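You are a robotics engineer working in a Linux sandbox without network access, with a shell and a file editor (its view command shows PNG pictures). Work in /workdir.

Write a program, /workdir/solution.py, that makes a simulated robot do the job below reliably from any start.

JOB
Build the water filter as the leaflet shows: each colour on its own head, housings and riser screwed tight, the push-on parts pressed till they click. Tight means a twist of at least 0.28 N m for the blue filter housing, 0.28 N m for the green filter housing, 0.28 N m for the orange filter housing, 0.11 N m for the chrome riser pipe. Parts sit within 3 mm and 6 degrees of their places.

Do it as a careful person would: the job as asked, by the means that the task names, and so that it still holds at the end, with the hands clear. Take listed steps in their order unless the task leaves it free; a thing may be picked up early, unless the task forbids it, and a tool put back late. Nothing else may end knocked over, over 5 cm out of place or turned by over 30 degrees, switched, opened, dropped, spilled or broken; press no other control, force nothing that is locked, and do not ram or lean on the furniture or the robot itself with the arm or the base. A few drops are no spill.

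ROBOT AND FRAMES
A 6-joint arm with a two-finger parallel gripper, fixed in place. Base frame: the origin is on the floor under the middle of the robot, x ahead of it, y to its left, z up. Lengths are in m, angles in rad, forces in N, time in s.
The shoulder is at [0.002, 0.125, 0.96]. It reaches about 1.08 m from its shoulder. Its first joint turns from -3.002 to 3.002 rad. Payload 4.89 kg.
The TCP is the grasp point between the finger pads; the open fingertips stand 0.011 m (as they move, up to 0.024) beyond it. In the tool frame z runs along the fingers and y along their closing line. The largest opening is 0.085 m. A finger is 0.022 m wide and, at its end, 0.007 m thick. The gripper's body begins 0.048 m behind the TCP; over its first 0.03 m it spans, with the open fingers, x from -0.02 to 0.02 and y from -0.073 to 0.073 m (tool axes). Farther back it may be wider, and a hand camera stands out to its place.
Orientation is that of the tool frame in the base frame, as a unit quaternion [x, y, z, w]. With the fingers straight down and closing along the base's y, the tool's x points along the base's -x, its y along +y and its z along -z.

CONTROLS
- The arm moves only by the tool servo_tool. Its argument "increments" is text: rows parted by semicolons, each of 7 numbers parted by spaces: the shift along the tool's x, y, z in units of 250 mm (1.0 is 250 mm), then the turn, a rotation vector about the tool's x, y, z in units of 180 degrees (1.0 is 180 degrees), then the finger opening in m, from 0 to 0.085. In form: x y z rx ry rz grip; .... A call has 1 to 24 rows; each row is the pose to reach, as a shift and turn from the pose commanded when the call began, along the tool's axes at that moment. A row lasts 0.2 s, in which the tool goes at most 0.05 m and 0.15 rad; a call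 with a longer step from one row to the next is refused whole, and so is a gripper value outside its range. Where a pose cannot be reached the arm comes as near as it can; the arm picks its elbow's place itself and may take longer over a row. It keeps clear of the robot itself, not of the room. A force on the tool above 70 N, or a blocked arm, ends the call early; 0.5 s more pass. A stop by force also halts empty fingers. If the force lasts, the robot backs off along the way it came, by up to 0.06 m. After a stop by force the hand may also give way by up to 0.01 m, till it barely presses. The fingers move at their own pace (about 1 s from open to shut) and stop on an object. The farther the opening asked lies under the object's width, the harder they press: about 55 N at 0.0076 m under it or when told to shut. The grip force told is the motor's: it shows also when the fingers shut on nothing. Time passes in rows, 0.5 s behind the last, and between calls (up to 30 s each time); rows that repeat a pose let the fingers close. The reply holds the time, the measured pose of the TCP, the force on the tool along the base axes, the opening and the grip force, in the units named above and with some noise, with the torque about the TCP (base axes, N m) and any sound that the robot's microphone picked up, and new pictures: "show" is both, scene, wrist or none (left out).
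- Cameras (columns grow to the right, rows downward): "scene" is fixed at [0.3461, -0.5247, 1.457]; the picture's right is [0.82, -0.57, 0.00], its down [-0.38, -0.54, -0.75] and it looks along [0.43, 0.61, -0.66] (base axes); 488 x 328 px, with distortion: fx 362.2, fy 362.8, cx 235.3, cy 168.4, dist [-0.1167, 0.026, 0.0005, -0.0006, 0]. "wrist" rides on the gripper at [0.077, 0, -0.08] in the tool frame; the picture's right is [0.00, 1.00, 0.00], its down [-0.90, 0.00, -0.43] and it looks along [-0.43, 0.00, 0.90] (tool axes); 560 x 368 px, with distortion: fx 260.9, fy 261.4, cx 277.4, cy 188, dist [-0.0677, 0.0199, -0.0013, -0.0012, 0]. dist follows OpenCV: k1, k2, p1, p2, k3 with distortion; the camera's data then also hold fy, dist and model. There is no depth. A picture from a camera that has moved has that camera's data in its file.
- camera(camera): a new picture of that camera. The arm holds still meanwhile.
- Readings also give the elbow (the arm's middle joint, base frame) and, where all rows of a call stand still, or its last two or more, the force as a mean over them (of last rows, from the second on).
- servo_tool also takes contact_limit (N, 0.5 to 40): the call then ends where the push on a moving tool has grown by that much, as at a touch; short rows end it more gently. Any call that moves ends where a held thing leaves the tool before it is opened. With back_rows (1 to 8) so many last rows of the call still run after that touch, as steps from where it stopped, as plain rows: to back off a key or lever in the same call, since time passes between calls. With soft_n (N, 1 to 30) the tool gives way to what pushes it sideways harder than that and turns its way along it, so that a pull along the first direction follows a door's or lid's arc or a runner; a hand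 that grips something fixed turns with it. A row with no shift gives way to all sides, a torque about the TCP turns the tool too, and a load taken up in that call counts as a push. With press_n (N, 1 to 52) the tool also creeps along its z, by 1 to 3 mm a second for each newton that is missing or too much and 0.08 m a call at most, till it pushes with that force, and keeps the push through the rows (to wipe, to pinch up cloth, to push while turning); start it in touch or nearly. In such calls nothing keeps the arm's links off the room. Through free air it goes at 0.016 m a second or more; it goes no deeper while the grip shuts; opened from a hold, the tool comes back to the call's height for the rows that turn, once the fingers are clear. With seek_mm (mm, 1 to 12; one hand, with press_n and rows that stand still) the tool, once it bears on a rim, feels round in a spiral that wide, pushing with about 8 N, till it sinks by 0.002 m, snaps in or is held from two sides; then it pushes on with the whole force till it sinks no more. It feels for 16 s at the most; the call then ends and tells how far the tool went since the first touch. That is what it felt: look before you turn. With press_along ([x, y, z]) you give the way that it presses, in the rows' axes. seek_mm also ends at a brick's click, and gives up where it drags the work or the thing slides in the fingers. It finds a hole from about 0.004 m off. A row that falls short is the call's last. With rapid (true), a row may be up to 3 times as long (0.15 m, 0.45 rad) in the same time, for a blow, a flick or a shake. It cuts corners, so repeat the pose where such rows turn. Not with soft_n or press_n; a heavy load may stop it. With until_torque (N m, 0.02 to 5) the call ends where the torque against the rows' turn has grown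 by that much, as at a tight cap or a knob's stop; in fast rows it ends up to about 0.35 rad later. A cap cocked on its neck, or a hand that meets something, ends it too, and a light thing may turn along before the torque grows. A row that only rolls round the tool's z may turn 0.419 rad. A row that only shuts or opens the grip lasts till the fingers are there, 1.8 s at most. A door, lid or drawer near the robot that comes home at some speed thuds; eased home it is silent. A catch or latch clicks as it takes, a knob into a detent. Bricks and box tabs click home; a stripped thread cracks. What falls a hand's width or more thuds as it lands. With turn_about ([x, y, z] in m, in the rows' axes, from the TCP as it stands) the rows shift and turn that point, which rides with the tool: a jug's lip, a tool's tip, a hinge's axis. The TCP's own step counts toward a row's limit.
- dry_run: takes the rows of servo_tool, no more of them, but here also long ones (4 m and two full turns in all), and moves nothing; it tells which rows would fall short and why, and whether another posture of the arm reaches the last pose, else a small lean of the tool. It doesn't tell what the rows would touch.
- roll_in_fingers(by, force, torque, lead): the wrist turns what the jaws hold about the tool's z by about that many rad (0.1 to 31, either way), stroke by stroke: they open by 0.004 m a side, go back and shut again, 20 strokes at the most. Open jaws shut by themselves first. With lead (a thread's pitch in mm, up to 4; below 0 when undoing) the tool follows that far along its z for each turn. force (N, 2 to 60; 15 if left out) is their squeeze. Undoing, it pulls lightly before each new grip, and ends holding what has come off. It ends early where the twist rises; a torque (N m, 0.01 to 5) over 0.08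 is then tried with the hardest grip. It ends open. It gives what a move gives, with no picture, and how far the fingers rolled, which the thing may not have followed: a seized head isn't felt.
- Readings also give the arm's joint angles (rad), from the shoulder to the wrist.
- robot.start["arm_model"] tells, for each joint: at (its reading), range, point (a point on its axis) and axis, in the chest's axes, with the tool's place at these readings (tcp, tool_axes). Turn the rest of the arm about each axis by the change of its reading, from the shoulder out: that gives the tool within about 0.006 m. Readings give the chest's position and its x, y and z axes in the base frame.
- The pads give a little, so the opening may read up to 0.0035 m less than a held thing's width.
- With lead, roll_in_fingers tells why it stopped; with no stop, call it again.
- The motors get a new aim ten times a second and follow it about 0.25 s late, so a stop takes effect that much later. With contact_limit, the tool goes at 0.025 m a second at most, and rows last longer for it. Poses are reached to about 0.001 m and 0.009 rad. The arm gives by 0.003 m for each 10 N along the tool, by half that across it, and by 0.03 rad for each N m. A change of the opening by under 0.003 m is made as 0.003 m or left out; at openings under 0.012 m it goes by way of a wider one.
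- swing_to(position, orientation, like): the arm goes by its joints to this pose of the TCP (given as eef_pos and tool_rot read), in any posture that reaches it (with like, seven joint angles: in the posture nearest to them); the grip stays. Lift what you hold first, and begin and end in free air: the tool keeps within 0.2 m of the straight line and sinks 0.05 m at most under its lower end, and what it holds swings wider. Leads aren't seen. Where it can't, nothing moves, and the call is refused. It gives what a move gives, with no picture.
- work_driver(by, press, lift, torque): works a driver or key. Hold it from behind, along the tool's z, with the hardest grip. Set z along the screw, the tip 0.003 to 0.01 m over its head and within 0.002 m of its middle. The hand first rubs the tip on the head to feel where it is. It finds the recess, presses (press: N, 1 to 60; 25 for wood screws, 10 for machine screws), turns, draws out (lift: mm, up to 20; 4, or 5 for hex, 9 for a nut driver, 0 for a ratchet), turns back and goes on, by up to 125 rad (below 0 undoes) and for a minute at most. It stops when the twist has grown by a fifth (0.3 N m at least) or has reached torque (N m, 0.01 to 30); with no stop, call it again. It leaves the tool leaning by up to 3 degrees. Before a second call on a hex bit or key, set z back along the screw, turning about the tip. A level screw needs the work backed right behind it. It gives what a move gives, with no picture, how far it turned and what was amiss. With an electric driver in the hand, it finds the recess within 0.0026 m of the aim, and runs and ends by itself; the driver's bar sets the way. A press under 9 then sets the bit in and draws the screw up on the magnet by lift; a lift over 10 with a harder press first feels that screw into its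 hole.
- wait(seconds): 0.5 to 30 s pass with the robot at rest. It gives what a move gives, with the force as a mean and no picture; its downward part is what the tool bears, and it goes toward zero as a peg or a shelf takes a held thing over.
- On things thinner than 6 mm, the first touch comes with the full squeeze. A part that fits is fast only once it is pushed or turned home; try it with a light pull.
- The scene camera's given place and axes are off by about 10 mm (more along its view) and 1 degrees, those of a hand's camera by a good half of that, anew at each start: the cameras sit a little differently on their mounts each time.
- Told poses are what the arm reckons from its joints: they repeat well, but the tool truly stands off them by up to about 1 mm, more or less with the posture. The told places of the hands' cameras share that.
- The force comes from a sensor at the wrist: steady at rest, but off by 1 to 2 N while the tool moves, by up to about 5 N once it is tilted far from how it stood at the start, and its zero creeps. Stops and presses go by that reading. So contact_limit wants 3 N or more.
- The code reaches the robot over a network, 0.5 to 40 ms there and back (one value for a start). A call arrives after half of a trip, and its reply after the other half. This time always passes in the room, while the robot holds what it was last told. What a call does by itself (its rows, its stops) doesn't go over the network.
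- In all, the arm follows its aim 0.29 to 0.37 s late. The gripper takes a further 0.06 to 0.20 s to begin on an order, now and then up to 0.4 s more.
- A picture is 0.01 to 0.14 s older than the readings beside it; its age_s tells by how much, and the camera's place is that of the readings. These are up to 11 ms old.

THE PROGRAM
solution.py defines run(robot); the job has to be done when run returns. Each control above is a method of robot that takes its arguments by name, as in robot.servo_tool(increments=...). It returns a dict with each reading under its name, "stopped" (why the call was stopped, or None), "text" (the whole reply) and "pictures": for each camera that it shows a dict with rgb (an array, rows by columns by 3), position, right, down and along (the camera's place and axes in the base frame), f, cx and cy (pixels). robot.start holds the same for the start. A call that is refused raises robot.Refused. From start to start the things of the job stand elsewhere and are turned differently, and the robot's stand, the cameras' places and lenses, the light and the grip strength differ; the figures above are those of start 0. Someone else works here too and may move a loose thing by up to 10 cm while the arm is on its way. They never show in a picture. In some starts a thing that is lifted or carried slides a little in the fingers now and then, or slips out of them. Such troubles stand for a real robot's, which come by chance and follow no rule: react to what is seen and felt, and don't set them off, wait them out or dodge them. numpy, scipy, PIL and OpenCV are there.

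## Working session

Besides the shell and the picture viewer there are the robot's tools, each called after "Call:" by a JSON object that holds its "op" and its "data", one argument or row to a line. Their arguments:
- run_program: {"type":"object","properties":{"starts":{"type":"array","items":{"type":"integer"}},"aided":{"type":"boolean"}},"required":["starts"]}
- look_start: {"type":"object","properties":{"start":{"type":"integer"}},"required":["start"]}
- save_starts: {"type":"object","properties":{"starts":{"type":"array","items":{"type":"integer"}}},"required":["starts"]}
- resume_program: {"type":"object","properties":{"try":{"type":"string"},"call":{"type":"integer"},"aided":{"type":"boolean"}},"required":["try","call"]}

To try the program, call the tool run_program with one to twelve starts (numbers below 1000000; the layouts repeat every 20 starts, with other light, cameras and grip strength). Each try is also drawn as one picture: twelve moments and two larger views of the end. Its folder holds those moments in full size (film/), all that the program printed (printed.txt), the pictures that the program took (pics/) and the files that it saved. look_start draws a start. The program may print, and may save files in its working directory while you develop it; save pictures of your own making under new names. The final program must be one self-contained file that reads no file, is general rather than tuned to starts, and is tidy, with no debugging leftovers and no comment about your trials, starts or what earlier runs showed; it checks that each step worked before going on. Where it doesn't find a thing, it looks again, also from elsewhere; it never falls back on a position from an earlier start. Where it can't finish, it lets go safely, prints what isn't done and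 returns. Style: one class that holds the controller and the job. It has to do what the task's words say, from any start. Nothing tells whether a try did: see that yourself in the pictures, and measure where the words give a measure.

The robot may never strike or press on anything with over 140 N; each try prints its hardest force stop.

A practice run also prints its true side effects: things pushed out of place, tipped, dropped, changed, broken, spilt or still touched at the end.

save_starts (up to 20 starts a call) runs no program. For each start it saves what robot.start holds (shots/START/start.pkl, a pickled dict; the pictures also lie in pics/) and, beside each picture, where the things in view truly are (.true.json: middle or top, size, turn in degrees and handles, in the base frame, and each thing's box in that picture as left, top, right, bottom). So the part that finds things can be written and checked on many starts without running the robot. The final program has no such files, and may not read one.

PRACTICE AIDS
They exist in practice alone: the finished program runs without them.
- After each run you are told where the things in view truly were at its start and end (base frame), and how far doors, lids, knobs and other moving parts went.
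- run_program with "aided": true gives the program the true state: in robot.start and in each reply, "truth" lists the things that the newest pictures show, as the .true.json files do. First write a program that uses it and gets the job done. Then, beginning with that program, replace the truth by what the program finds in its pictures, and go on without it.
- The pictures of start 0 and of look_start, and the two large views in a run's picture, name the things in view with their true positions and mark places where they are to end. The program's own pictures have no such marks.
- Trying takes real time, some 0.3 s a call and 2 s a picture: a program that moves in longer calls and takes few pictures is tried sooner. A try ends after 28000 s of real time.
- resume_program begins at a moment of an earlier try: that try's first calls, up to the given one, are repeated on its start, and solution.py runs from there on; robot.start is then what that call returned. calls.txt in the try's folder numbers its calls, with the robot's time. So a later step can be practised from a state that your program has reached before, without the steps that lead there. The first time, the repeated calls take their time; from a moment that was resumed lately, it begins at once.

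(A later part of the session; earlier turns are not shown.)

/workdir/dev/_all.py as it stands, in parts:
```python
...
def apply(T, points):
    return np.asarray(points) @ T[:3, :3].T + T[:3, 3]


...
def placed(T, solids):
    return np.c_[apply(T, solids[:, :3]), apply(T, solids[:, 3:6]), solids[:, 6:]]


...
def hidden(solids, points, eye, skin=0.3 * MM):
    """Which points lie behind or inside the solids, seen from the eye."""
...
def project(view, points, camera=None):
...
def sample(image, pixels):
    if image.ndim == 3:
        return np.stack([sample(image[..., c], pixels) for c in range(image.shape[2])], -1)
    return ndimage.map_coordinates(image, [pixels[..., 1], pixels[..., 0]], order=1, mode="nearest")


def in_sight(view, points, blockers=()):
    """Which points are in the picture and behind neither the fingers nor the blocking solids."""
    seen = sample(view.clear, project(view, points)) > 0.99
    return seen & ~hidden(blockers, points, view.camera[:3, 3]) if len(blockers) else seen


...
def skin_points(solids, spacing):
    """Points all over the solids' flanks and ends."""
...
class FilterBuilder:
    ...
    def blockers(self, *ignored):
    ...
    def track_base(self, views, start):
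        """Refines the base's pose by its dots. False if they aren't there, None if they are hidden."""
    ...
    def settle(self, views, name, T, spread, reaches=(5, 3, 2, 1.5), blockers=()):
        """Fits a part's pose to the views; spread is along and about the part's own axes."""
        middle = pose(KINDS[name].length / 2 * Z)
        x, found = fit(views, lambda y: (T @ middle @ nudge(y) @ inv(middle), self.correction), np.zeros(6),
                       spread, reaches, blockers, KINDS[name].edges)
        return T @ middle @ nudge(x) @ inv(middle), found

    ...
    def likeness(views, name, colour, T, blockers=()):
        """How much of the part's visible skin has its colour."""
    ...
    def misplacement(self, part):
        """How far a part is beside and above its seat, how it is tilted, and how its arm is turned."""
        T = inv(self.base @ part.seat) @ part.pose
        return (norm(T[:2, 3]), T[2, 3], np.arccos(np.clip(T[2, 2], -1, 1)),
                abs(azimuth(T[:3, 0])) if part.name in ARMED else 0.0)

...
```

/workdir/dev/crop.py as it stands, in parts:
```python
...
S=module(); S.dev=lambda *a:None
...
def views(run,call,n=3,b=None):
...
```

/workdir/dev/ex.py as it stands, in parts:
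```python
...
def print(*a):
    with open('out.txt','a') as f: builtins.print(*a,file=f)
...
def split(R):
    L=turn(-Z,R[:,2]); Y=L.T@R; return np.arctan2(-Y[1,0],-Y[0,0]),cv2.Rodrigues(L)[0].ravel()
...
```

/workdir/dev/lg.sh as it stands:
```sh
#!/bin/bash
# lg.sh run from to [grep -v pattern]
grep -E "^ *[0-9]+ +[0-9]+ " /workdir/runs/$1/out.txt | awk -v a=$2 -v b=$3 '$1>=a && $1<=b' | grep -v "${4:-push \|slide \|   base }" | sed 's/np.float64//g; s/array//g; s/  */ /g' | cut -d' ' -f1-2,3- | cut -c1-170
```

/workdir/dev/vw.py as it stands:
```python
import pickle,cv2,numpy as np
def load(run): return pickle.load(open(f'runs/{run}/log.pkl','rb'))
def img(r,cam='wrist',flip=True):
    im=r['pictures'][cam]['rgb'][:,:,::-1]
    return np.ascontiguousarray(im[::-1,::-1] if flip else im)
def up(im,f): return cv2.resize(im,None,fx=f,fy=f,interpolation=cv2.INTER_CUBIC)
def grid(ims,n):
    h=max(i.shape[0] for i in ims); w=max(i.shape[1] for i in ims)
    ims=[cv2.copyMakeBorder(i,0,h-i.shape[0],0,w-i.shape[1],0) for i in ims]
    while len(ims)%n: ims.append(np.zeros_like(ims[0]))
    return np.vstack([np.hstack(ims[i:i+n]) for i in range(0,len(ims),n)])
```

```bash
cd /workdir; cat src/a_head.py
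```

```text
"""Builds the water filter of the leaflet, guided by the wrist camera and the force sensor.

Poses are 4 x 4 matrices in the robot's frame. A part's own frame has its origin in the middle of
its lower end and z along its axis; the arm of the elbow and of the spout points along its -y.
The filter base's frame lies on its top face, with x to its right and y to its back.
"""
import functools
import itertools
from types import SimpleNamespace

import cv2
import numpy as np
from scipy import ndimage
from scipy.optimize import least_squares
from scipy.spatial.transform import Rotation

MM = 0.001
X, Y, Z = np.eye(3)
norm = np.linalg.norm
inv = np.linalg.inv


# ------------------------------------------------------------------------------------- geometry
def rot(vector):
    return cv2.Rodrigues(np.array(vector, float))[0]


def rotvec(R):
    return Rotation.from_matrix(R).as_rotvec()


def pose(p=(0, 0, 0), R=np.eye(3)):
    T = np.eye(4)
    T[:3, :3], T[:3, 3] = R, p
    return T


def nudge(x):
    """The pose made of a shift and a rotation vector."""
    return pose(x[:3], rot(x[3:6]))


def shifted(T, d):
    return pose(T[:3, 3] + d, T[:3, :3])


def apply(T, points):
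    return np.asarray(points) @ T[:3, :3].T + T[:3, 3]


def unit(v):
    return v / (norm(v, axis=-1, keepdims=True) + 1e-12)


def heading(angle):
    return np.array([np.cos(angle), np.sin(angle), 0.0])


def azimuth(v):
    return np.arctan2(v[1], v[0])


def wrap(angle, about=0.0):
    return (angle - about + np.pi) % (2 * np.pi) - np.pi + about


def swing(a, b):
    """The least rotation vector that takes direction a to direction b."""
    axis = np.cross(a, b)
    return unit(axis) * np.arctan2(norm(axis), a @ b)


def hanging(yaw, lean=(0, 0, 0)):
    """The tool with its fingers down, turned about the vertical and then leant."""
    return rot(lean) @ rot(yaw * Z) @ np.diag([-1.0, 1.0, -1.0])


def yaw_and_lean(R):
    lean = swing(-Z, R[:, 2])
    return azimuth(-(rot(-lean) @ R)[:, 0]), lean


def tilt(T):
    """The angle between a frame's z and the vertical, whichever way it points."""
    return np.arccos(min(1.0, abs(T[2, 2])))


def circle(count):
    angles = np.arange(count) * 2 * np.pi / count
    return np.c_[np.cos(angles), np.sin(angles), np.zeros(count)]


# A solid is a cone between two points: (a, b, radius at a, radius at b, whether its rims show).
def lathe(sections, at=(0, 0, 0), axis=Z):
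    """Solids round an axis from (from, to, radius, end radius), in mm."""
    return np.array([np.r_[MM * np.r_[at + axis * z0, at + axis * z1, r0, r1], 1]
                     for z0, z1, r0, r1 in sections])


def tube(points, radius):
    return np.array([np.r_[MM * np.r_[a, b, radius, radius], 0] for a, b in zip(points, points[1:])])


def placed(T, solids):
    return np.c_[apply(T, solids[:, :3]), apply(T, solids[:, 3:6]), solids[:, 6:]]


def across(axis):
    first = unit(np.cross(axis, [0.31, 0.52, 0.79]))
    return first, np.cross(axis, first)


def on_surface(solids, along, angle):
    """Surface points, one on each solid, and the direction round the axis there."""
    span = solids[:, 3:6] - solids[:, :3]
    first, second = across(unit(span))
    radial = first * np.cos(angle)[:, None] + second * np.sin(angle)[:, None]
    radius = solids[:, 6] + (solids[:, 7] - solids[:, 6]) * along
    points = solids[:, :3] + span * along[:, None] + radial * radius[:, None]
    return points, np.cross(unit(span), radial)


def hidden(solids, points, eye, skin=0.3 * MM):
    """Which points lie behind or inside the solids, seen from the eye."""
    span = solids[:, 3:6] - solids[:, :3]
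    length, axis = norm(span, axis=1)[:, None], unit(span)[:, None]
    start, ray = points[None] - solids[:, None, :3], (eye - points)[None]
    height, climb = (start * axis).sum(-1), (ray * axis).sum(-1) + 1e-12
    t0, t1 = (skin - height) / climb, (length - skin - height) / climb
    enter, leave = np.maximum(np.minimum(t0, t1), 0), np.minimum(np.maximum(t0, t1), 1)
    start, ray = start - height[..., None] * axis, ray - climb[..., None] * axis
    t = np.clip(-(start * ray).sum(-1) / ((ray ** 2).sum(-1) + 1e-12), enter, leave)
    radius = solids[:, 6:7] + (solids[:, 7:8] - solids[:, 6:7]) * (height + t * climb) / length
    inside = norm(start + t[..., None] * ray, axis=-1) < radius - skin
    return ((leave > enter) & (length > 2 * skin) & inside).any(0)


def outline(solids, eye, spacing):
    """Points and tangents of the rims and flanks that the eye sees."""
    rows = []
    for i, solid in enumerate(solids):
        span, to_eye = solid[3:6] - solid[:3], eye - solid[:3]
        length, axis = norm(span), unit(span)
        for end in ((0, 1) if length > 0.5 * MM else (1,)) if solid[8] else ():
            count = max(10, int(2 * np.pi * solid[6 + end] / spacing))
            rows += [(i, end, 2 * np.pi * k / count, 0) for k in range(count)]
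        side = np.array(across(axis)) @ to_eye
        graze = (solid[6] - (solid[6] - solid[7]) / length * (to_eye @ axis)) / (norm(side) + 1e-9)
        count = round(length * norm(side) / norm(to_eye) / spacing)
        if abs(graze) < 1:
            rows += [(i, (k + 0.5) / count, azimuth(side) + sign * np.arccos(graze), 1)
                     for sign in (-1, 1) for k in range(count)]
    index, along, angle, flank = np.array(rows).T
    chosen = solids[index.astype(int)]
    points, tangents = on_surface(chosen, along, angle)
    tangents = np.where(flank[:, None], unit(on_surface(chosen, along + 0.01, angle)[0] - points), tangents)
    seen = ~hidden(solids, points, eye)
    return points[seen], tangents[seen]


def solid_distance(solids, points):
    """Each point's distance from the nearest solid, below zero inside."""
    span = solids[:, 3:6] - solids[:, :3]
    axis, half = unit(span), norm(span, axis=1) / 2
    offset = points[:, None] - (solids[:, :3] + span / 2)
    height = np.einsum("psk,sk->ps", offset, axis)
    out = np.sqrt(np.maximum((offset ** 2).sum(-1) - height ** 2, 0)) - solids[:, 6:8].max(1)
    beyond = abs(height) - half
    return (np.hypot(np.maximum(out, 0), np.maximum(beyond, 0)) + np.minimum(np.maximum(out, beyond), 0)).min(1)


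def box(T, low, high):
    """A box between two corners in the frame T: its middle, its three axes and its half sizes."""
    return np.vstack([apply(T, np.add(low, high) / 2), T[:3, :3].T, np.subtract(high, low) / 2])


def box_distance(boxes, points):
    """Each point's distance from the nearest box, below zero inside."""
    axes = boxes[:, 1:4]
    local = (points @ axes.reshape(-1, 3).T).reshape(len(points), -1, 3) - np.einsum("bik,bk->bi", axes, boxes[:, 0])
    out = abs(local) - boxes[:, 4]
    return (norm(np.maximum(out, 0), axis=2) + np.minimum(out.max(2), 0)).min(1)


def fingertip(opening):
    """How far the fingertips stand beyond the TCP; the linkage swings them out as they close."""
    return np.sqrt(0.0567 ** 2 - (0.037 - (0.085 - opening) / 2) ** 2) - 0.032


def finger_points(opening, side):
    """Points on one finger's skin, in the tool's frame."""
    back = np.array([0, 3, 6.5, 10, 14, 19, 25, 31, 37]) * MM
    thick = np.interp(back, [0, 0.010, 0.036], [0.007, 0.012, 0.015])
    return np.array([(x, side * (opening / 2 + share * t), fingertip(opening) - b)
                     for b, t in zip(back, thick) for share in (0, 0.5, 1)
                     for x in np.linspace(-0.011, 0.011, 7 if b < 0.012 else 3)])


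def linkage_balls(opening):
    """Balls (x, y, z, radius) that cover the links behind the fingers."""
    half, tip = opening / 2, fingertip(opening)
    inner, outer = np.array([half + 0.0075, tip - 0.0445]), np.array([half + 0.0255, tip - 0.051])
    links = ((inner, outer, 0.008), (inner, (0.0132, -0.0775), 0.013), (outer, (0.06, -0.08), 0.006))
    return np.array([(x, side * y, z, 0.007) for a, b, width in links for y, z in np.linspace(a, b, 5)
                     for x in (-width, 0, width) for side in (-1, 1)])


# The palm, the wrist, and the camera with its bracket.
HAND_BALLS = np.array([(0, 0, -0.102, 0.042), (0, 0, -0.14, 0.048), (0, 0, -0.19, 0.052), (0, 0, -0.245, 0.068),
                       (0.05, 0, -0.11, 0.025), (0.083, -0.012, -0.092, 0.028), (0.083, 0.012, -0.092, 0.028)])
TO_CAMERA = unit(np.array([0.077, 0, -0.09]))


def as_balls(points):
    return np.c_[points, np.zeros(len(points))]


def moved(T, balls):
    return np.c_[apply(T, balls[:, :3]), balls[:, 3]]


@functools.lru_cache(maxsize=None)
def hand_balls(opening):
    fingers = as_balls(np.vstack([finger_points(opening, side) for side in (-1, 1)]))
    return np.vstack([fingers, linkage_balls(opening), HAND_BALLS])


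# ------------------------------------------------------------------------------------- pictures
def project(view, points, camera=None):
    camera = view.camera if camera is None else camera
    local = (points - camera[:3, 3]) @ camera[:3, :3]
    depth = np.maximum(local[..., 2], MM)
    x, y = np.clip(local[..., 0] / depth, -1.6, 1.6), np.clip(local[..., 1] / depth, -1.6, 1.6)
    k1, k2, p1, p2, k3 = view.dist
    r2 = x * x + y * y
    k = 1 + r2 * (k1 + r2 * (k2 + r2 * k3))
    return np.stack([x * k + 2 * p1 * x * y + p2 * (r2 + 2 * x * x),
                     y * k + p1 * (r2 + 2 * y * y) + 2 * p2 * x * y], -1) * view.focal + view.centre


def on_plane(view, pixels, z):
    """Where the rays through these pixels meet the level plane at height z."""
    K = np.array([[view.focal[0], 0, view.centre[0]], [0, view.focal[1], view.centre[1]], [0, 0, 1]])
    flat = cv2.undistortPoints(np.array(pixels, float).reshape(-1, 1, 2), K, view.dist)[:, 0]
    rays = np.c_[flat, np.ones(len(flat))] @ view.camera[:3, :3].T
    return view.camera[:3, 3] + rays * ((z - view.camera[2, 3]) / rays[:, 2:])


def sample(image, pixels):
    if image.ndim == 3:
        return np.stack([sample(image[..., c], pixels) for c in range(image.shape[2])], -1)
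    return ndimage.map_coordinates(image, [pixels[..., 1], pixels[..., 0]], order=1, mode="nearest")


def in_sight(view, points, blockers=()):
    """Which points are in the picture and behind neither the fingers nor the blocking solids."""
    seen = sample(view.clear, project(view, points)) > 0.99
    return seen & ~hidden(blockers, points, view.camera[:3, 3]) if len(blockers) else seen


def image_normals(view, points, tangents):
    pixels = project(view, points)
    along = unit(project(view, points + 0.1 * MM * tangents) - pixels)
    return pixels, along, np.c_[-along[:, 1], along[:, 0]]


def find_edges(view, points, tangents, reach):
    """The best edge within reach (pixels) across each outline point: place, normal and weight."""
    pixels, along, normal = image_normals(view, points, tangents)
    steps = np.arange(-reach - 1, reach + 1.01, 0.5)
    line = pixels[:, None] + normal[:, None] * steps[:, None]
    profile = np.mean([sample(view.image, line + k * along[:, None]) for k in (-0.8, 0, 0.8)], axis=0)
    slope = norm(profile[:, 2:] - profile[:, :-2], axis=-1)
    before, here, after, steps = slope[:, :-2], slope[:, 1:-1], slope[:, 2:], steps[2:-2]
    score = ((here >= before) & (here >= after)) * np.sqrt(here) * np.exp(-(steps / reach) ** 2)
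    best = np.arange(len(points)), score.argmax(1)
    a, b, c = before[best], here[best], after[best]
    offset = steps[best[1]] + 0.5 * np.clip(0.5 * (a - c) / (a - 2 * b + c - 1e-9), -0.5, 0.5)
    return pixels + normal * offset[:, None], normal, np.clip((b - 3) / 20, 0, 1) * (score[best] > 0)


def find_cord(view, points, tangents, reach):
    """Like find_edges, for the middle of a sealing ring's dark cord."""
    pixels, _, normal = image_normals(view, points, tangents)
    half = view.focal[0] * CORD / ((points - view.camera[:3, 3]) @ view.camera[:3, 2])
    steps = np.arange(-reach, reach + 0.01, 0.25)
    light = np.log(view.image.max(2) + 15)

    def at(offset):
        return sample(light, pixels[:, None] + normal[:, None] * (steps + offset[:, None])[..., None])

    falls, rises = np.maximum(at(-half - 1) - at(1 - half), 0), np.maximum(at(half + 1) - at(half - 1), 0)
    score = np.sqrt(falls * rises) * np.exp(-0.5 * (steps / reach) ** 2)
    return pixels + normal * steps[score.argmax(1), None], normal, np.clip(score.max(1) / 0.3 - 0.2, 0, 1)


def fit(views, model, x, spread, reaches, blockers=(), solids=None):
    """Fits a model to the edges in the views.

    model(x) gives the thing's pose and the camera's correction; spread is how far each unknown may
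    be off. Without solids the thing is a sealing ring. Returns x and the share of outline found.
    """
    x = np.array(x, float)
    first, stiffness = x.copy(), 1 / np.array(spread, float) ** 2
    for reach in reaches:
        T, correction = model(x)
        found = []
        for view in views:
            view.camera = view.told @ correction
            if solids is None:
                points, tangents = RING_RADIUS * circle(72) + CORD * Z, np.cross(Z, circle(72))
            else:
                points, tangents = outline(solids, apply(inv(T), view.camera[:3, 3]), 1.5 * MM)
            seen = in_sight(view, apply(T, points), blockers)
            if seen.any():
                finder = find_cord if solids is None else find_edges
                found.append((view, points[seen],
                              *finder(view, apply(T, points[seen]), tangents[seen] @ T[:3, :3].T, reach)))
        if not found:
            return first, 0.0

        def misses(y):
            T, correction = model(y)
            return np.concatenate([((project(v, apply(T, p), v.told @ correction) - edge) * n).sum(1)
                                   for v, p, edge, n, _ in found])

        weight, miss = np.concatenate([f[-1] for f in found]), misses(x)
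        J = np.array([(misses(x + 1e-5 * d) - miss) / 1e-5 for d in np.eye(len(x))]).T
        step = np.zeros(len(x))
        for _ in range(7):
            w = weight / (1 + ((miss + J @ step) / (0.3 * reach)) ** 2)
            step = -np.linalg.solve((J.T * w) @ J + np.diag(stiffness), (J.T * w) @ miss + stiffness * (x - first))
        x = x + step
    return x, float(np.sum(weight * (abs(miss + J @ step) < 0.8)) / max(len(weight), 20))


# Hue, its tolerance (degrees) and the least saturation.
HUES = {"blue": (218, 28, 0.33), "green": (130, 35, 0.2), "orange": (26, 14, 0.38), "red": (358, 14, 0.33)}


def hue_match(image, colour):
    """How well each pixel has the colour's hue, from 0 to 1, and its saturation."""
    hue, saturation, value = cv2.split(cv2.cvtColor(np.float32(image / 255), cv2.COLOR_RGB2HSV))
    middle, width, _ = HUES[colour]
    off = abs((hue - middle + 180) % 360 - 180)
    return np.clip(3 - 2.5 * off / width, 0, 1) * (value > 0.06), saturation


def round_spots(view, colour):
    """Middles and radii (pixels) of the compact patches of a colour, at several strengths."""
    match, saturation = hue_match(view.image, colour)
    spots = []
    for level in (0.15, 0.25, 0.4, 0.55):
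        mask = (match > 0.5) & (saturation > level) & (view.clear > 0)
        _, _, stats, middles = cv2.connectedComponentsWithStats(mask.astype(np.uint8))
        spots += [(*m, np.sqrt(area / np.pi)) for (_, _, w, h, area), m in zip(stats[1:], middles[1:])
                  if area > 20 and area > 0.5 * max(w, h) ** 2 * 0.75]
    return np.array(spots).reshape(-1, 3)
```

```bash
cd /workdir; python dev/crop.py 028_start5:201:809,180,778 028_start8:197:661,184,778 028_start17:190:728,297,778 028_start16:192:754,240,778 028_start9:204:787,391,778 028_start13:192:682,271,778 2>&1 | tail; cat src/d_look.py
```

```text
    # --------------------------------------------------------------------------------- looking
    def make_view(self, reply):
        picture = reply["pictures"]["wrist"]
        U, _, V = np.linalg.svd(np.array([picture["right"], picture["down"], picture["along"]]).T)
        told = pose(picture["position"], U @ V)
        view = SimpleNamespace(image=cv2.GaussianBlur(np.float32(picture["rgb"]), (0, 0), 0.7),
                               focal=np.array([picture["f"], picture.get("fy", picture["f"])]),
                               centre=np.array([picture["cx"], picture["cy"]]),
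                               dist=np.array(picture.get("dist", np.zeros(5)), float),
                               told=told, camera=told @ self.correction, tool=self.tool,
                               opening=self.reply["opening"], white=self.white, table=self.table, maps={})
        self.mask_fingers(view)
        return view

    @staticmethod
    def mask_fingers(view):
        view.clear = np.zeros(view.image.shape[:2], np.float32)
        view.clear[3:-3, 3:-3] = 1
        for side in (-1, 1):
            links = np.array([b[:3] + b[3] * d for b in linkage_balls(view.opening) if b[1] * side > 0
                              for d in (X, Y, -Y, Z)])
            for points in (finger_points(view.opening, side), links):
                hull = cv2.convexHull(np.int32(project(view, apply(view.tool, points))))
                cv2.fillConvexPoly(view.clear, hull, 0)
                cv2.polylines(view.clear, [hull], True, 0, 7)

    def snap(self):
        return self.make_view(self.robot.camera(camera="wrist"))

    def view_from(self, target, distance, yaw, lean=(0, 0, 0), aim=-0.12):
        """A picture of the target from this far, or from as much farther as the room demands.

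        aim is how far below the picture's middle the target is to lie.
        """
        outward = np.cross(unit(target * [1, 1, 0]), Z)
        camera, world = self.mount @ self.correction, self.surroundings(self.held, wary=True)
        for farther, more in itertools.product(np.arange(0, 0.25, 0.03), np.arange(0, 0.8, 0.1)):
            R = hanging(yaw, lean + more * outward)
            T = pose(target - R @ (camera[:3, 3] + (distance + farther) * camera[:3, :3] @ unit(Z + aim * Y)), R)
            if self.clearance(world, T) > 0.02:
                self.travel(T)
                break
        return self.snap()

    def views_round(self, target, distance, turns=(-1.1, 0, 1.1)):
        ahead = azimuth(self.base[:3, 1])
        if wrap(yaw_and_lean(self.tool[:3, :3])[0] - ahead) > 0:
            turns = turns[::-1]
        return [self.view_from(target, distance, ahead + turn) for turn in turns]

    # -------------------------------------------------------------------------------- the base
    def spot_base(self, view, radius, y, height):
        """The base's pose from three round marks in a row, blue, green and orange, or None."""
        spots = [round_spots(view, colour) for colour in HEAD_X]
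        if not all(len(s) for s in spots):
            return None
        eye = view.camera[:3, 3]
        rays = [on_plane(view, s[:, :2], eye[2] - 1) - eye for s in spots]
        sizes = [s[:, 2] / view.focal[0] * (r @ view.camera[:3, 2]) for s, r in zip(spots, rays)]
        blue, green, orange = rays[0][:, None, None], rays[1][None, :, None], rays[2][None, None]
        depth = (HEAD_X["orange"] - HEAD_X["blue"]) * MM / (norm(orange - blue, axis=-1) + 1e-6)
        error = norm((blue + orange) / 2 - green, axis=-1) * depth / (4 * MM)
        for size in np.ix_(*sizes):
            error = error + abs(np.log(size * depth / radius)) / 0.3
        error = error + np.maximum(depth - 0.8, 0) / 0.03
        if self.base is not None:
            error = error + abs(eye[2] - depth - height - self.base[2, 3]) / 0.03
        i, j, k = np.unravel_index(error.argmin(), error.shape)
        if error[i, j, k] > 3.5:
            return None
        R = rot(azimuth(rays[2][k] - rays[0][i]) * Z)
        return pose(eye + rays[1][j] * depth[i, 0, k] - R @ [HEAD_X["green"] * MM, y * MM, height], R)

    def find_base(self):
        """Looks down on the work top from several places until the three heads show."""
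        height = self.tool[2, 3] + 0.08
        self.follow([shifted(self.tool, 0.08 * Z)])
        for reach, bearing in itertools.product((0.56, 0.68, 0.45), (0.25, -0.15, 0.65, -0.55)):
            self.travel(pose(reach * heading(bearing) + height * Z, hanging(bearing - 0.25)))
            base = self.spot_base(self.snap(), 24 * MM, HEAD_Y, 12 * MM)
            if base is not None and self.calibrate(base):
                return
        raise RuntimeError("the filter base was not found")

    def calibrate(self, base):
        """Finds the base's pose and the camera's true place on the hand from the base's three dots."""
        dots = DOTS[:, :3]
        ahead, side = azimuth(base[:3, 1]), -base[:3, 0]
        x = np.r_[base[:3, 3], azimuth(base[:3, 0]), np.zeros(6)]
        first, spread = x.copy(), np.array([0.03, 0.03, 0.03, 0.1] + [0.02] * 3 + [0.03] * 3)
        views, marks = [], []

        def model(y):
            return pose(y[:3], rot(y[3] * Z)), nudge(y[4:])

        def misses(y):
            T, correction = model(y)
            return np.concatenate([project(v, apply(T, dot), v.told @ correction) - pixel
                                   for v, dot, pixel in marks] + [(y - first) / spread])

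        for distance, turn, lean in ((0.3, 0, 0), (0.27, 0.7, 0), (0.24, 1.4, 0), (0.26, 2.4, -0.2), (0.23, 0, -0.45),
                                     (0.2, 0, 0), (0.27, 0, 0.3), (0.27, -0.7, 0), (0.23, -1.4, 0)):
            T, self.correction = model(x)
            view = self.view_from(apply(T, dots[1]), distance, ahead + turn, lean * side)
            views.append(view)
            for colour, dot in zip(HEAD_X, dots):
                spots, place = round_spots(view, colour), apply(T, dot)
                radius = 7 * MM * view.focal[0] / norm(place - view.camera[:3, 3])
                spots = spots[abs(np.log(spots[:, 2] / radius)) < 0.4]
                off = norm(spots[:, :2] - project(view, place), axis=1)
                if len(spots) and off.min() < 3 * radius:
                    marks.append((view, dot, spots[off.argmin(), :2]))
            x = least_squares(misses, x, loss="soft_l1", x_scale=spread).x
        x, found = fit(views, model, x, spread, (3, 2, 1.5), solids=DOTS)
        dev('cal', len(marks), found, np.round(x, 4))  # DEV
        if len(marks) < 15 or found < 0.3:
            self.correction = np.eye(4)
            return False
        self.base, self.correction = model(x)
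        self.table = self.base[2, 3] - BASE_HEIGHT
        bare = apply(self.base, [(u * MM, -0.04, 0) for u in (-105, -70, -50, -30, 0, 60, 90, 120)])
        white = np.median(np.vstack([sample(v.image, project(v, bare)) for v in views]), axis=0)
        self.white = np.float32(white / white.max())
        return True

    def set_base(self, T):
        self.base = T
        for part in self.parts:
            if part.done:
                part.pose = T @ part.seat

    def blockers(self, *ignored):
        solids = [np.zeros((0, 9))]
        for part in self.parts:
            if part is self.held:
                part.pose = self.tool @ self.in_hand
            if part.pose is not None and not any(part is other for other in ignored):
                solids.append(self.bulk(part))
        return np.vstack(solids)

    def track_base(self, views, start):
        """Refines the base's pose by its dots. False if they aren't there, None if they are hidden."""
        def model(y):
            return start @ pose([y[0], y[1], 0], rot(y[2] * Z)), self.correction

        views = [v for v in views if unit(v.camera[:3, 3] - apply(start, DOTS[1, :3]))[2] > 0.35]
        blockers = np.vstack([self.blockers(), placed(start, BASE_PEGS)])
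        x, found = fit(views, model, np.zeros(3), (3 * MM, 3 * MM, 0.004), (6, 4, 2, 1.5), blockers, DOTS)
        T, tints = model(x)[0], []
        for view, (colour, dot) in itertools.product(views, zip(HEAD_X, DOTS)):
            points = apply(T, dot[3:6] + 4.5 * MM * circle(8))
            tints += list(sample(colour_map(view, colour), project(view, points[in_sight(view, points, blockers)])))
        dev("   base", (x * 1000).round(1), "found %.2f" % found, "tint %.2f" % np.mean(tints or [-1]), len(tints))  # DEV
        if len(tints) < 7:
            return None
        if found < 0.3 or np.mean(tints) < 0.25:
            return False
        self.set_base(T)
        return True

    def check_base(self, views):
        """Keeps the base's pose true, and looks for the base again if it has been moved.

        Returns whether the views showed it where it was.
        """
        if self.track_base(views, self.base) is not False:
            return True
        ahead, middle = azimuth(self.base[:3, 1]), apply(self.base, DOTS[1, :3])
        for distance, turn in itertools.product((0.33, 0.42), (0, 0.5, -0.5)):
            view = self.view_from(middle, distance, ahead + turn, aim=0.3)
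            guess = self.spot_base(view, 7 * MM, DOT_Y, 0.0)
            if guess is not None:
                ray = apply(guess, DOTS[1, :3]) - view.camera[:3, 3]
                guess = shifted(guess, ray * (self.base[2, 3] - guess[2, 3]) / ray[2])
            if self.track_base([view], self.base if guess is None else guess):
                return False
        raise RuntimeError("the filter base is not where it was")
```

View /workdir/v/p.png

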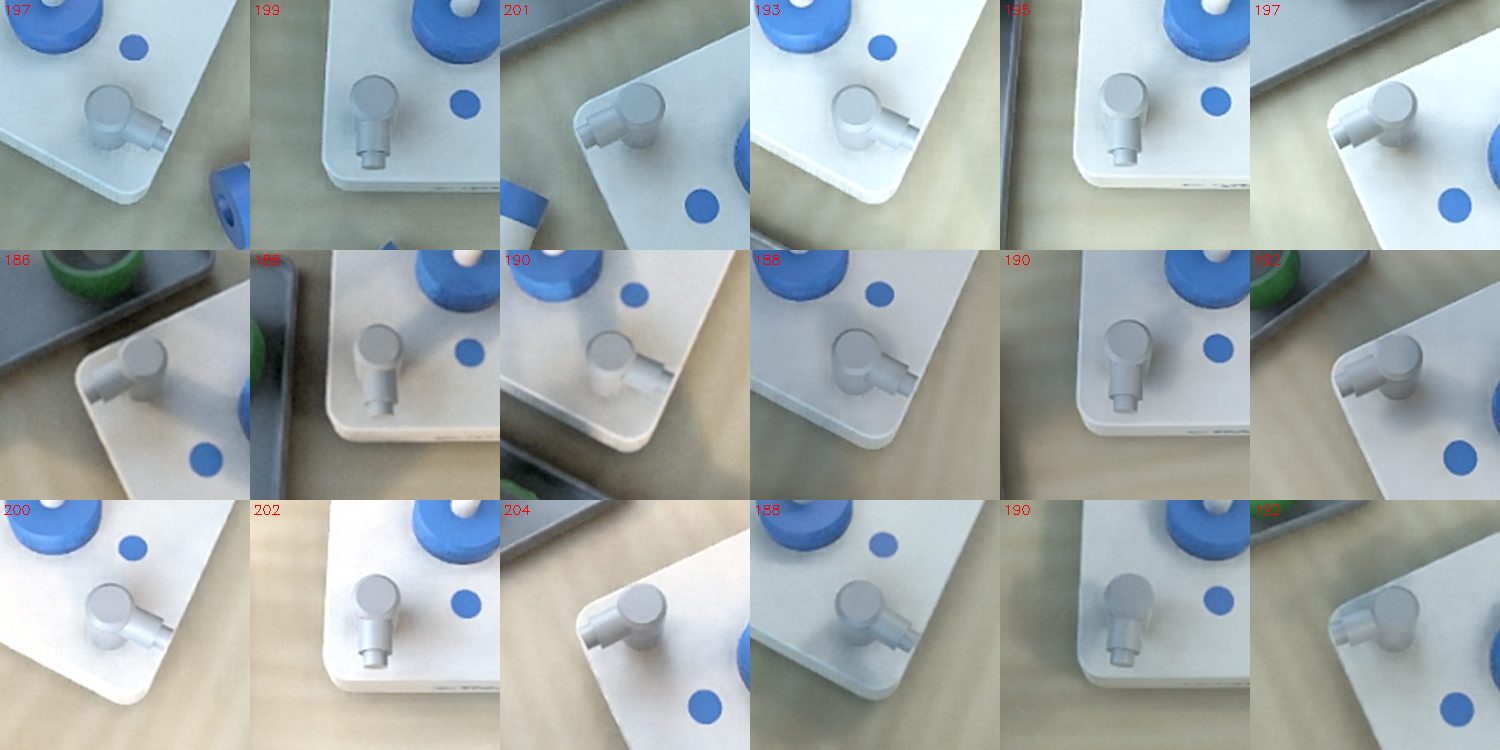

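```bash
cd /workdir; cat dev/rp.py | head -40; cat > dev/t15.py <<'E'
"""t15.py run:call:idx ... on-seat edges and likeness"""
import sys; sys.path.insert(0,'/workdir/dev')
from crop import *
for a in sys.argv[1:]:
    a=a.split(':'); b,V=views(a[0],int(a[1]),3); p=b.parts[int(a[2])]
    b.track_base(V,b.base); p.pose=b.base@p.seat
    bl=np.vstack([b.blockers(p), S.placed(b.base,S.DOTS)])
    T,e=b.settle(V,p.name,p.pose,[2e-3,2e-3,3e-3,.02,.02,.1],blockers=bl)
    pts=S.apply(T,S.skin_points(S.ELBOW,.003)); out=[]
    for v in V:
        ok=S.in_sight(v,pts,bl)&~S.hidden(S.placed(T,S.ELBOW),pts,v.camera[:3,3],skin=.0012)
        c=S.sample(v.image/v.white,S.project(v,pts[ok])); 
        if len(c): out.append(np.median(c,0).round())
    print(a,'edges %.2f like %.2f'%(e,b.likeness(V,p.name,p.colour,T,bl)),np.round(b.misplacement(S.SimpleNamespace(pose=T,seat=p.seat,name=p.name)),4),out)
E
python dev/t15.py 028_start5:201:1 028_start8:197:1 028_start17:190:1 028_start16:192:1 028_start9:204:1 028_start13:192:1 028_start2:309:1 028_start14:193:1 028_start15:161:1 028_start18:227:1 028_start19:218:1 028_start10:162:1; for s in 5 8 17 16 9 13; do grep "seen knob" runs/028_start$s/out.txt | tail -1 | cut -c1-60; done
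```

```text
"""replay of logged runs"""
import sys,pickle,cv2,numpy as np,glob,importlib.util
sys.path.insert(0,'/workdir/dev')
np.set_printoptions(suppress=True,linewidth=200,precision=4)
from vw import grid,up
def module(parts=None):
    import types
    m=types.ModuleType('sol'); src=''.join(open(f).read() for f in sorted(glob.glob('/workdir/src/*.py'))); open('/workdir/dev/_all.py','w').write(src); m.dev=lambda *a:print(*a); m.off=lambda *a:''; m.mark=lambda *a:None; exec(compile(src,'/workdir/dev/_all.py','exec'),m.__dict__); return m
def fat(r):
    r=dict(r)
    if r.get('pictures'): r['pictures']={k:{**v,'rgb':cv2.imdecode(v['rgb'],1)} for k,v in r['pictures'].items()}
    return r
class Replay:
    class Refused(Exception): pass
    def __init__(s,run):
        s.log=pickle.load(open(glob.glob(f'/workdir/runs/{run}/log.pkl')[0],'rb')); s.start=fat(s.log[0][2]); s.i=0
    def __getattr__(s,name):
        def call(**kw):
            s.i+=1; n,k,r=s.log[s.i]
            assert n==name,(s.i,n,name)
            return fat(r)
        return call
def bgr(v): return np.ascontiguousarray(np.uint8(v.image)[::-1,::-1,::-1])
def survey(S,s):
    import types
    d=pickle.load(open(f'/workdir/dev/sv/{s}.pkl','rb')); b=S.FilterBuilder(types.SimpleNamespace(start=fat(d['start']))); b.base=d['base']; b.correction=d['corr']; b.table=b.base[2,3]-.032; b.white=d.get('white',b.white); V=[]
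    for r in d['replies']: b.reply=r; V.append(b.make_view(fat(r)))
    return b,V,d['truth']
['028_start5', '201', '1'] edges 0.55 like 0.35 [0.0005 0.0011 0.0067 0.0119] [array([146., 154., 164.], dtype=float32), array([129., 138., 148.], dtype=float32), array([140., 150., 159.], dtype=float32)]
['028_start8', '197', '1'] edges 0.60 like 0.30 [0.0001 0.0007 0.0046 0.0366] [array([192., 201., 212.], dtype=float32), array([175., 183., 194.], dtype=float32), array([191., 199., 208.], dtype=float32)]
['028_start17', '190', '1'] edges 0.47 like 0.18 [0.0002 0.0013 0.0056 0.0516] [array([123., 127., 131.], dtype=float32), array([121., 124., 128.], dtype=float32), array([137., 140., 144.], dtype=float32)]
['028_start16', '192', '1'] edges 0.53 like 0.36 [0.0004 0.0008 0.0032 0.0527] [array([121., 128., 135.], dtype=float32), array([125., 131., 139.], dtype=float32), array([122., 128., 137.], dtype=float32)]
['028_start9', '204', '1'] edges 0.60 like 0.47 [0.0004 0.0007 0.0022 0.0052] [array([185., 189., 203.], dtype=float32), array([172., 176., 190.], dtype=float32), array([171., 175., 189.], dtype=float32)]
['028_start13', '192', '1'] edges 0.48 like 0.40 [0.0002 0.0009 0.0043 0.1125] [array([130., 135., 141.], dtype=float32), array([114., 121., 128.], dtype=float32), array([125., 132., 140.], dtype=float32)]
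['028_start2', '309', '1'] edges 0.45 like 0.39 [0.0003 0.0009 0.0276 0.0357] [array([141., 150., 160.], dtype=float32), array([131., 144., 156.], dtype=float32), array([148., 158., 170.], dtype=float32)]
['028_start14', '193', '1'] edges 0.52 like 0.29 [0.0003 0.0012 0.0062 0.0381] [array([175., 191., 219.], dtype=float32), array([167., 185., 213.], dtype=float32), array([161., 178., 204.], dtype=float32)]
['028_start15', '161', '1'] edges 0.47 like 0.40 [0.0002 0.0013 0.0069 0.0048] [array([145., 157., 164.], dtype=float32), array([145., 158., 167.], dtype=float32), array([165., 179., 187.], dtype=float32)]
['028_start18', '227', '1'] edges 0.38 like 0.39 [0.0002 0.0018 0.0142 0.0655] [array([147., 153., 161.], dtype=float32), array([141., 151., 160.], dtype=float32), array([154., 163., 173.], dtype=float32)]
['028_start19', '218', '1'] edges 0.50 like 0.49 [0.0004 0.0013 0.0036 0.0054] [array([142., 146., 153.], dtype=float32), array([148., 154., 161.], dtype=float32), array([149., 155., 160.], dtype=float32)]
['028_start10', '162', '1'] edges 0.51 like 0.44 [0.0003 0.0004 0.0108 0.0041] [array([159., 168., 176.], dtype=float32), array([155., 165., 175.], dtype=float32), array([168., 176., 185.], dtype=float32)]
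 122  340   seen knob [0.73 0.72 0.72 0.  ] at [814  15 772]
 122  339   seen knob [0.7  0.66 0.66 0.  ] at [655  19 772]
 118  327   seen knob [0.65 0.65 0.64 0.  ] at [724 130 772]
 120  330   seen knob [0.71 0.71 0.7  0.  ] at [723  76 772]
 131  351   seen knob [0.67 0.67 0.66 0.  ] at [790 225 772]
 116  320   seen knob [0.67 0.67 0.67 0.  ] at [671 105 771]
```

```bash
cd /workdir; dev/lg.sh 028_start2 120 310 "   base " | cut -c1-150 | awk 'NR<=75'
```

```text
 124 358 seen elbow [0.37 0.37 0. ] at [ 798 -141 743] tilt 89 ERR [-1.1 -0.2 -1.6] true tilt 90 yaw -43.0
 124 359 offset [518.8 -17.3 89.2 55. ] False
 124 365 plan ((5.5), ([ 0.03 , -1. , 0. , -0.003, 0.012]), True)
 126 374 last look [0.87 0.86 0.69 0.53]
 136 388 grip 0.03 0.03 [ 0.8 -0.5 0. ]
 137 391 lifted [ 0.4 -0. -0.2]
 139 399 in hand 0.53 [ -0.7 -0.5 -0.9 -0.1 5.1 0.1 -21.1]
 139 399 in hand 0.53 [ -0.7 -0.5 -0.9 -0.1 5.1 0.1 -21.1] at [691 -22 771] tilt 90 ERR [ 0.2 -0.1 -1. ] true tilt 91 yaw 98.0
 152 428 seen elbow [0.49 0.24 0. ] at [690 -25 743] tilt 89 ERR [-0.7 -0.4 -1.5] true tilt 90 yaw -90.0
 152 428 offset [400.6 -16.8 89. 5.9] False
 152 430 plan ((4.7), ([ 0.0345, 45. , 0.0225, 0.0055, 0.004 , 0.012 , 1.7323]), False)
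 154 438 last look [0.81 0.83 0.8 0.73]
 163 450 grip 0.0349 0.0345 [-0.3 0.1 -0.6]
 164 452 lifted [-0.1 -0.1 -0.6]
 172 470 in hand 0.21 [ 0.5 0.9 1.3 0. 39.8 -0.5 52.6]
 172 471 in hand 0.31 [ -2.6 -0.1 3.3 -0.2 142. -0.5 33.6] at [688 383 789] tilt 8 ERR [-0.8 1.4 -2.8] true tilt 1 yaw -92.0
 179 483 push 9.7 [-1.2 -0.4 5.1] 
 187 495 in hand 0.24 [ 2.2 0.7 0.7 0.1 14.1 -0.8 102.3]
 187 495 in hand 0.24 [ 2.2 0.7 0.7 0.1 14.1 -0.8 102.3] at [689 383 793] tilt 1 ERR [ 0.3 3.5 -2.7] true tilt 9 yaw -94.0
 194 505 push 10.6 [-1.6 0.6 7.1] 
 203 518 in hand 0.19 [-0.2 0.4 -0.3 0. 5.8 -0.3 47.7]
 203 518 in hand 0.19 [-0.2 0.4 -0.3 0. 5.8 -0.3 47.7] at [691 382 793] tilt 1 ERR [ 0.2 2.8 -1.8] true tilt 10 yaw -100.0
 210 529 push 10.8 [-1.7 0.2 4.9] 
 216 537 in hand 0.27 [ 1.7 -1.1 -1.5 -0.2 -3.7 -0.2 1.3]
 216 538 in hand 0.27 [ 1.7 -1.1 -1.5 -0.2 -3.7 -0.2 1.3] at [687 386 795] tilt 0 ERR [ 0.1 2.5 -0.2] true tilt 10 yaw -102.0
 220 544 push 12.9 [-1.4 0.9 4.5] 
 229 557 in hand 0.27 [-0.6 0.5 0. -0.1 5.3 -0.3 40. ]
 229 557 in hand 0.27 [-0.6 0.5 0. -0.1 5.3 -0.3 40. ] at [686 381 792] tilt 1 ERR [0.2 2.1 0.2] true tilt 10 yaw -103.0
 233 564 push 12.7 [-1.7 -0.1 5.3] 
 238 571 in hand 0.23 [-0.1 0.3 0.3 -0.1 0.1 -0.3 28.3]
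 238 571 in hand 0.23 [-0.1 0.3 0.3 -0.1 0.1 -0.3 28.3] at [688 380 793] tilt 0 ERR [ 1. 1.9 -0.4] true tilt 10 yaw -105.0
 245 582 push 12.2 [-1.5 0.1 4.3] 
 246 584 push 12.1 [-1.9 0.1 6.5] 
 251 593 TROUBLE it does not go onto its seat .11, 0.11]
 255 607 in hand 0.04 [ -1. -0. -1.5 -0.4 0.9 1.1 -171.4]
 255 607 in hand 0.04 [ -1. -0. -1.5 -0.4 0.9 1.1 -171.4] at [691 -26 768] tilt 89 ERR [-0.3 0.4 -3.8] true tilt 99 yaw -110.0
 270 653 seen elbow [0.46 0.46 0. ] at [690 -22 743] tilt 89 ERR [-0.4 -0.1 -1.8] true tilt 90 yaw -93.0
 270 653 offset [397.9 -17. 88.9 3.3] False
 270 655 plan ((5.1), ([ 0.0345, 60. , 0.0225, 0. , 0.0027, 0.012 , 1.7492]), False)
 272 662 last look [0.86 0.83 0.81 0.74]
 279 672 grip 0.0349 0.0345 [0.6 1.4 0.4]
 280 675 lifted [ 0.4 0. -1.2]
 288 692 in hand 0.26 [ -0.6 -0.5 0.5 0.6 -14.9 0.8 21.2]
 288 693 in hand 0.26 [ -0.6 -0.5 0.5 0.6 -14.9 0.8 21.2] at [687 382 793] tilt 1 ERR [ 0.1 -1. -0.4] true tilt 1 yaw -89.0
 295 704 push 7.7 [-0.8 0.2 0.2] 
 296 705 push 5.6 [-0.6 -0.2 0.2] 
 297 707 push 3.9 [-0.6 0. -0.3] 
 298 708 push 1.9 [-0.4 0.2 0.5] 
 299 710 push 1.9 [-1. 0.5 5.3] 
 309 730 seen elbow [0.25 0.25 0.24 0.24 0.23] at [754 256 776] tilt 0 ERR [ 66. -127.3 -1.6] true tilt 0 yaw -90.0
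```

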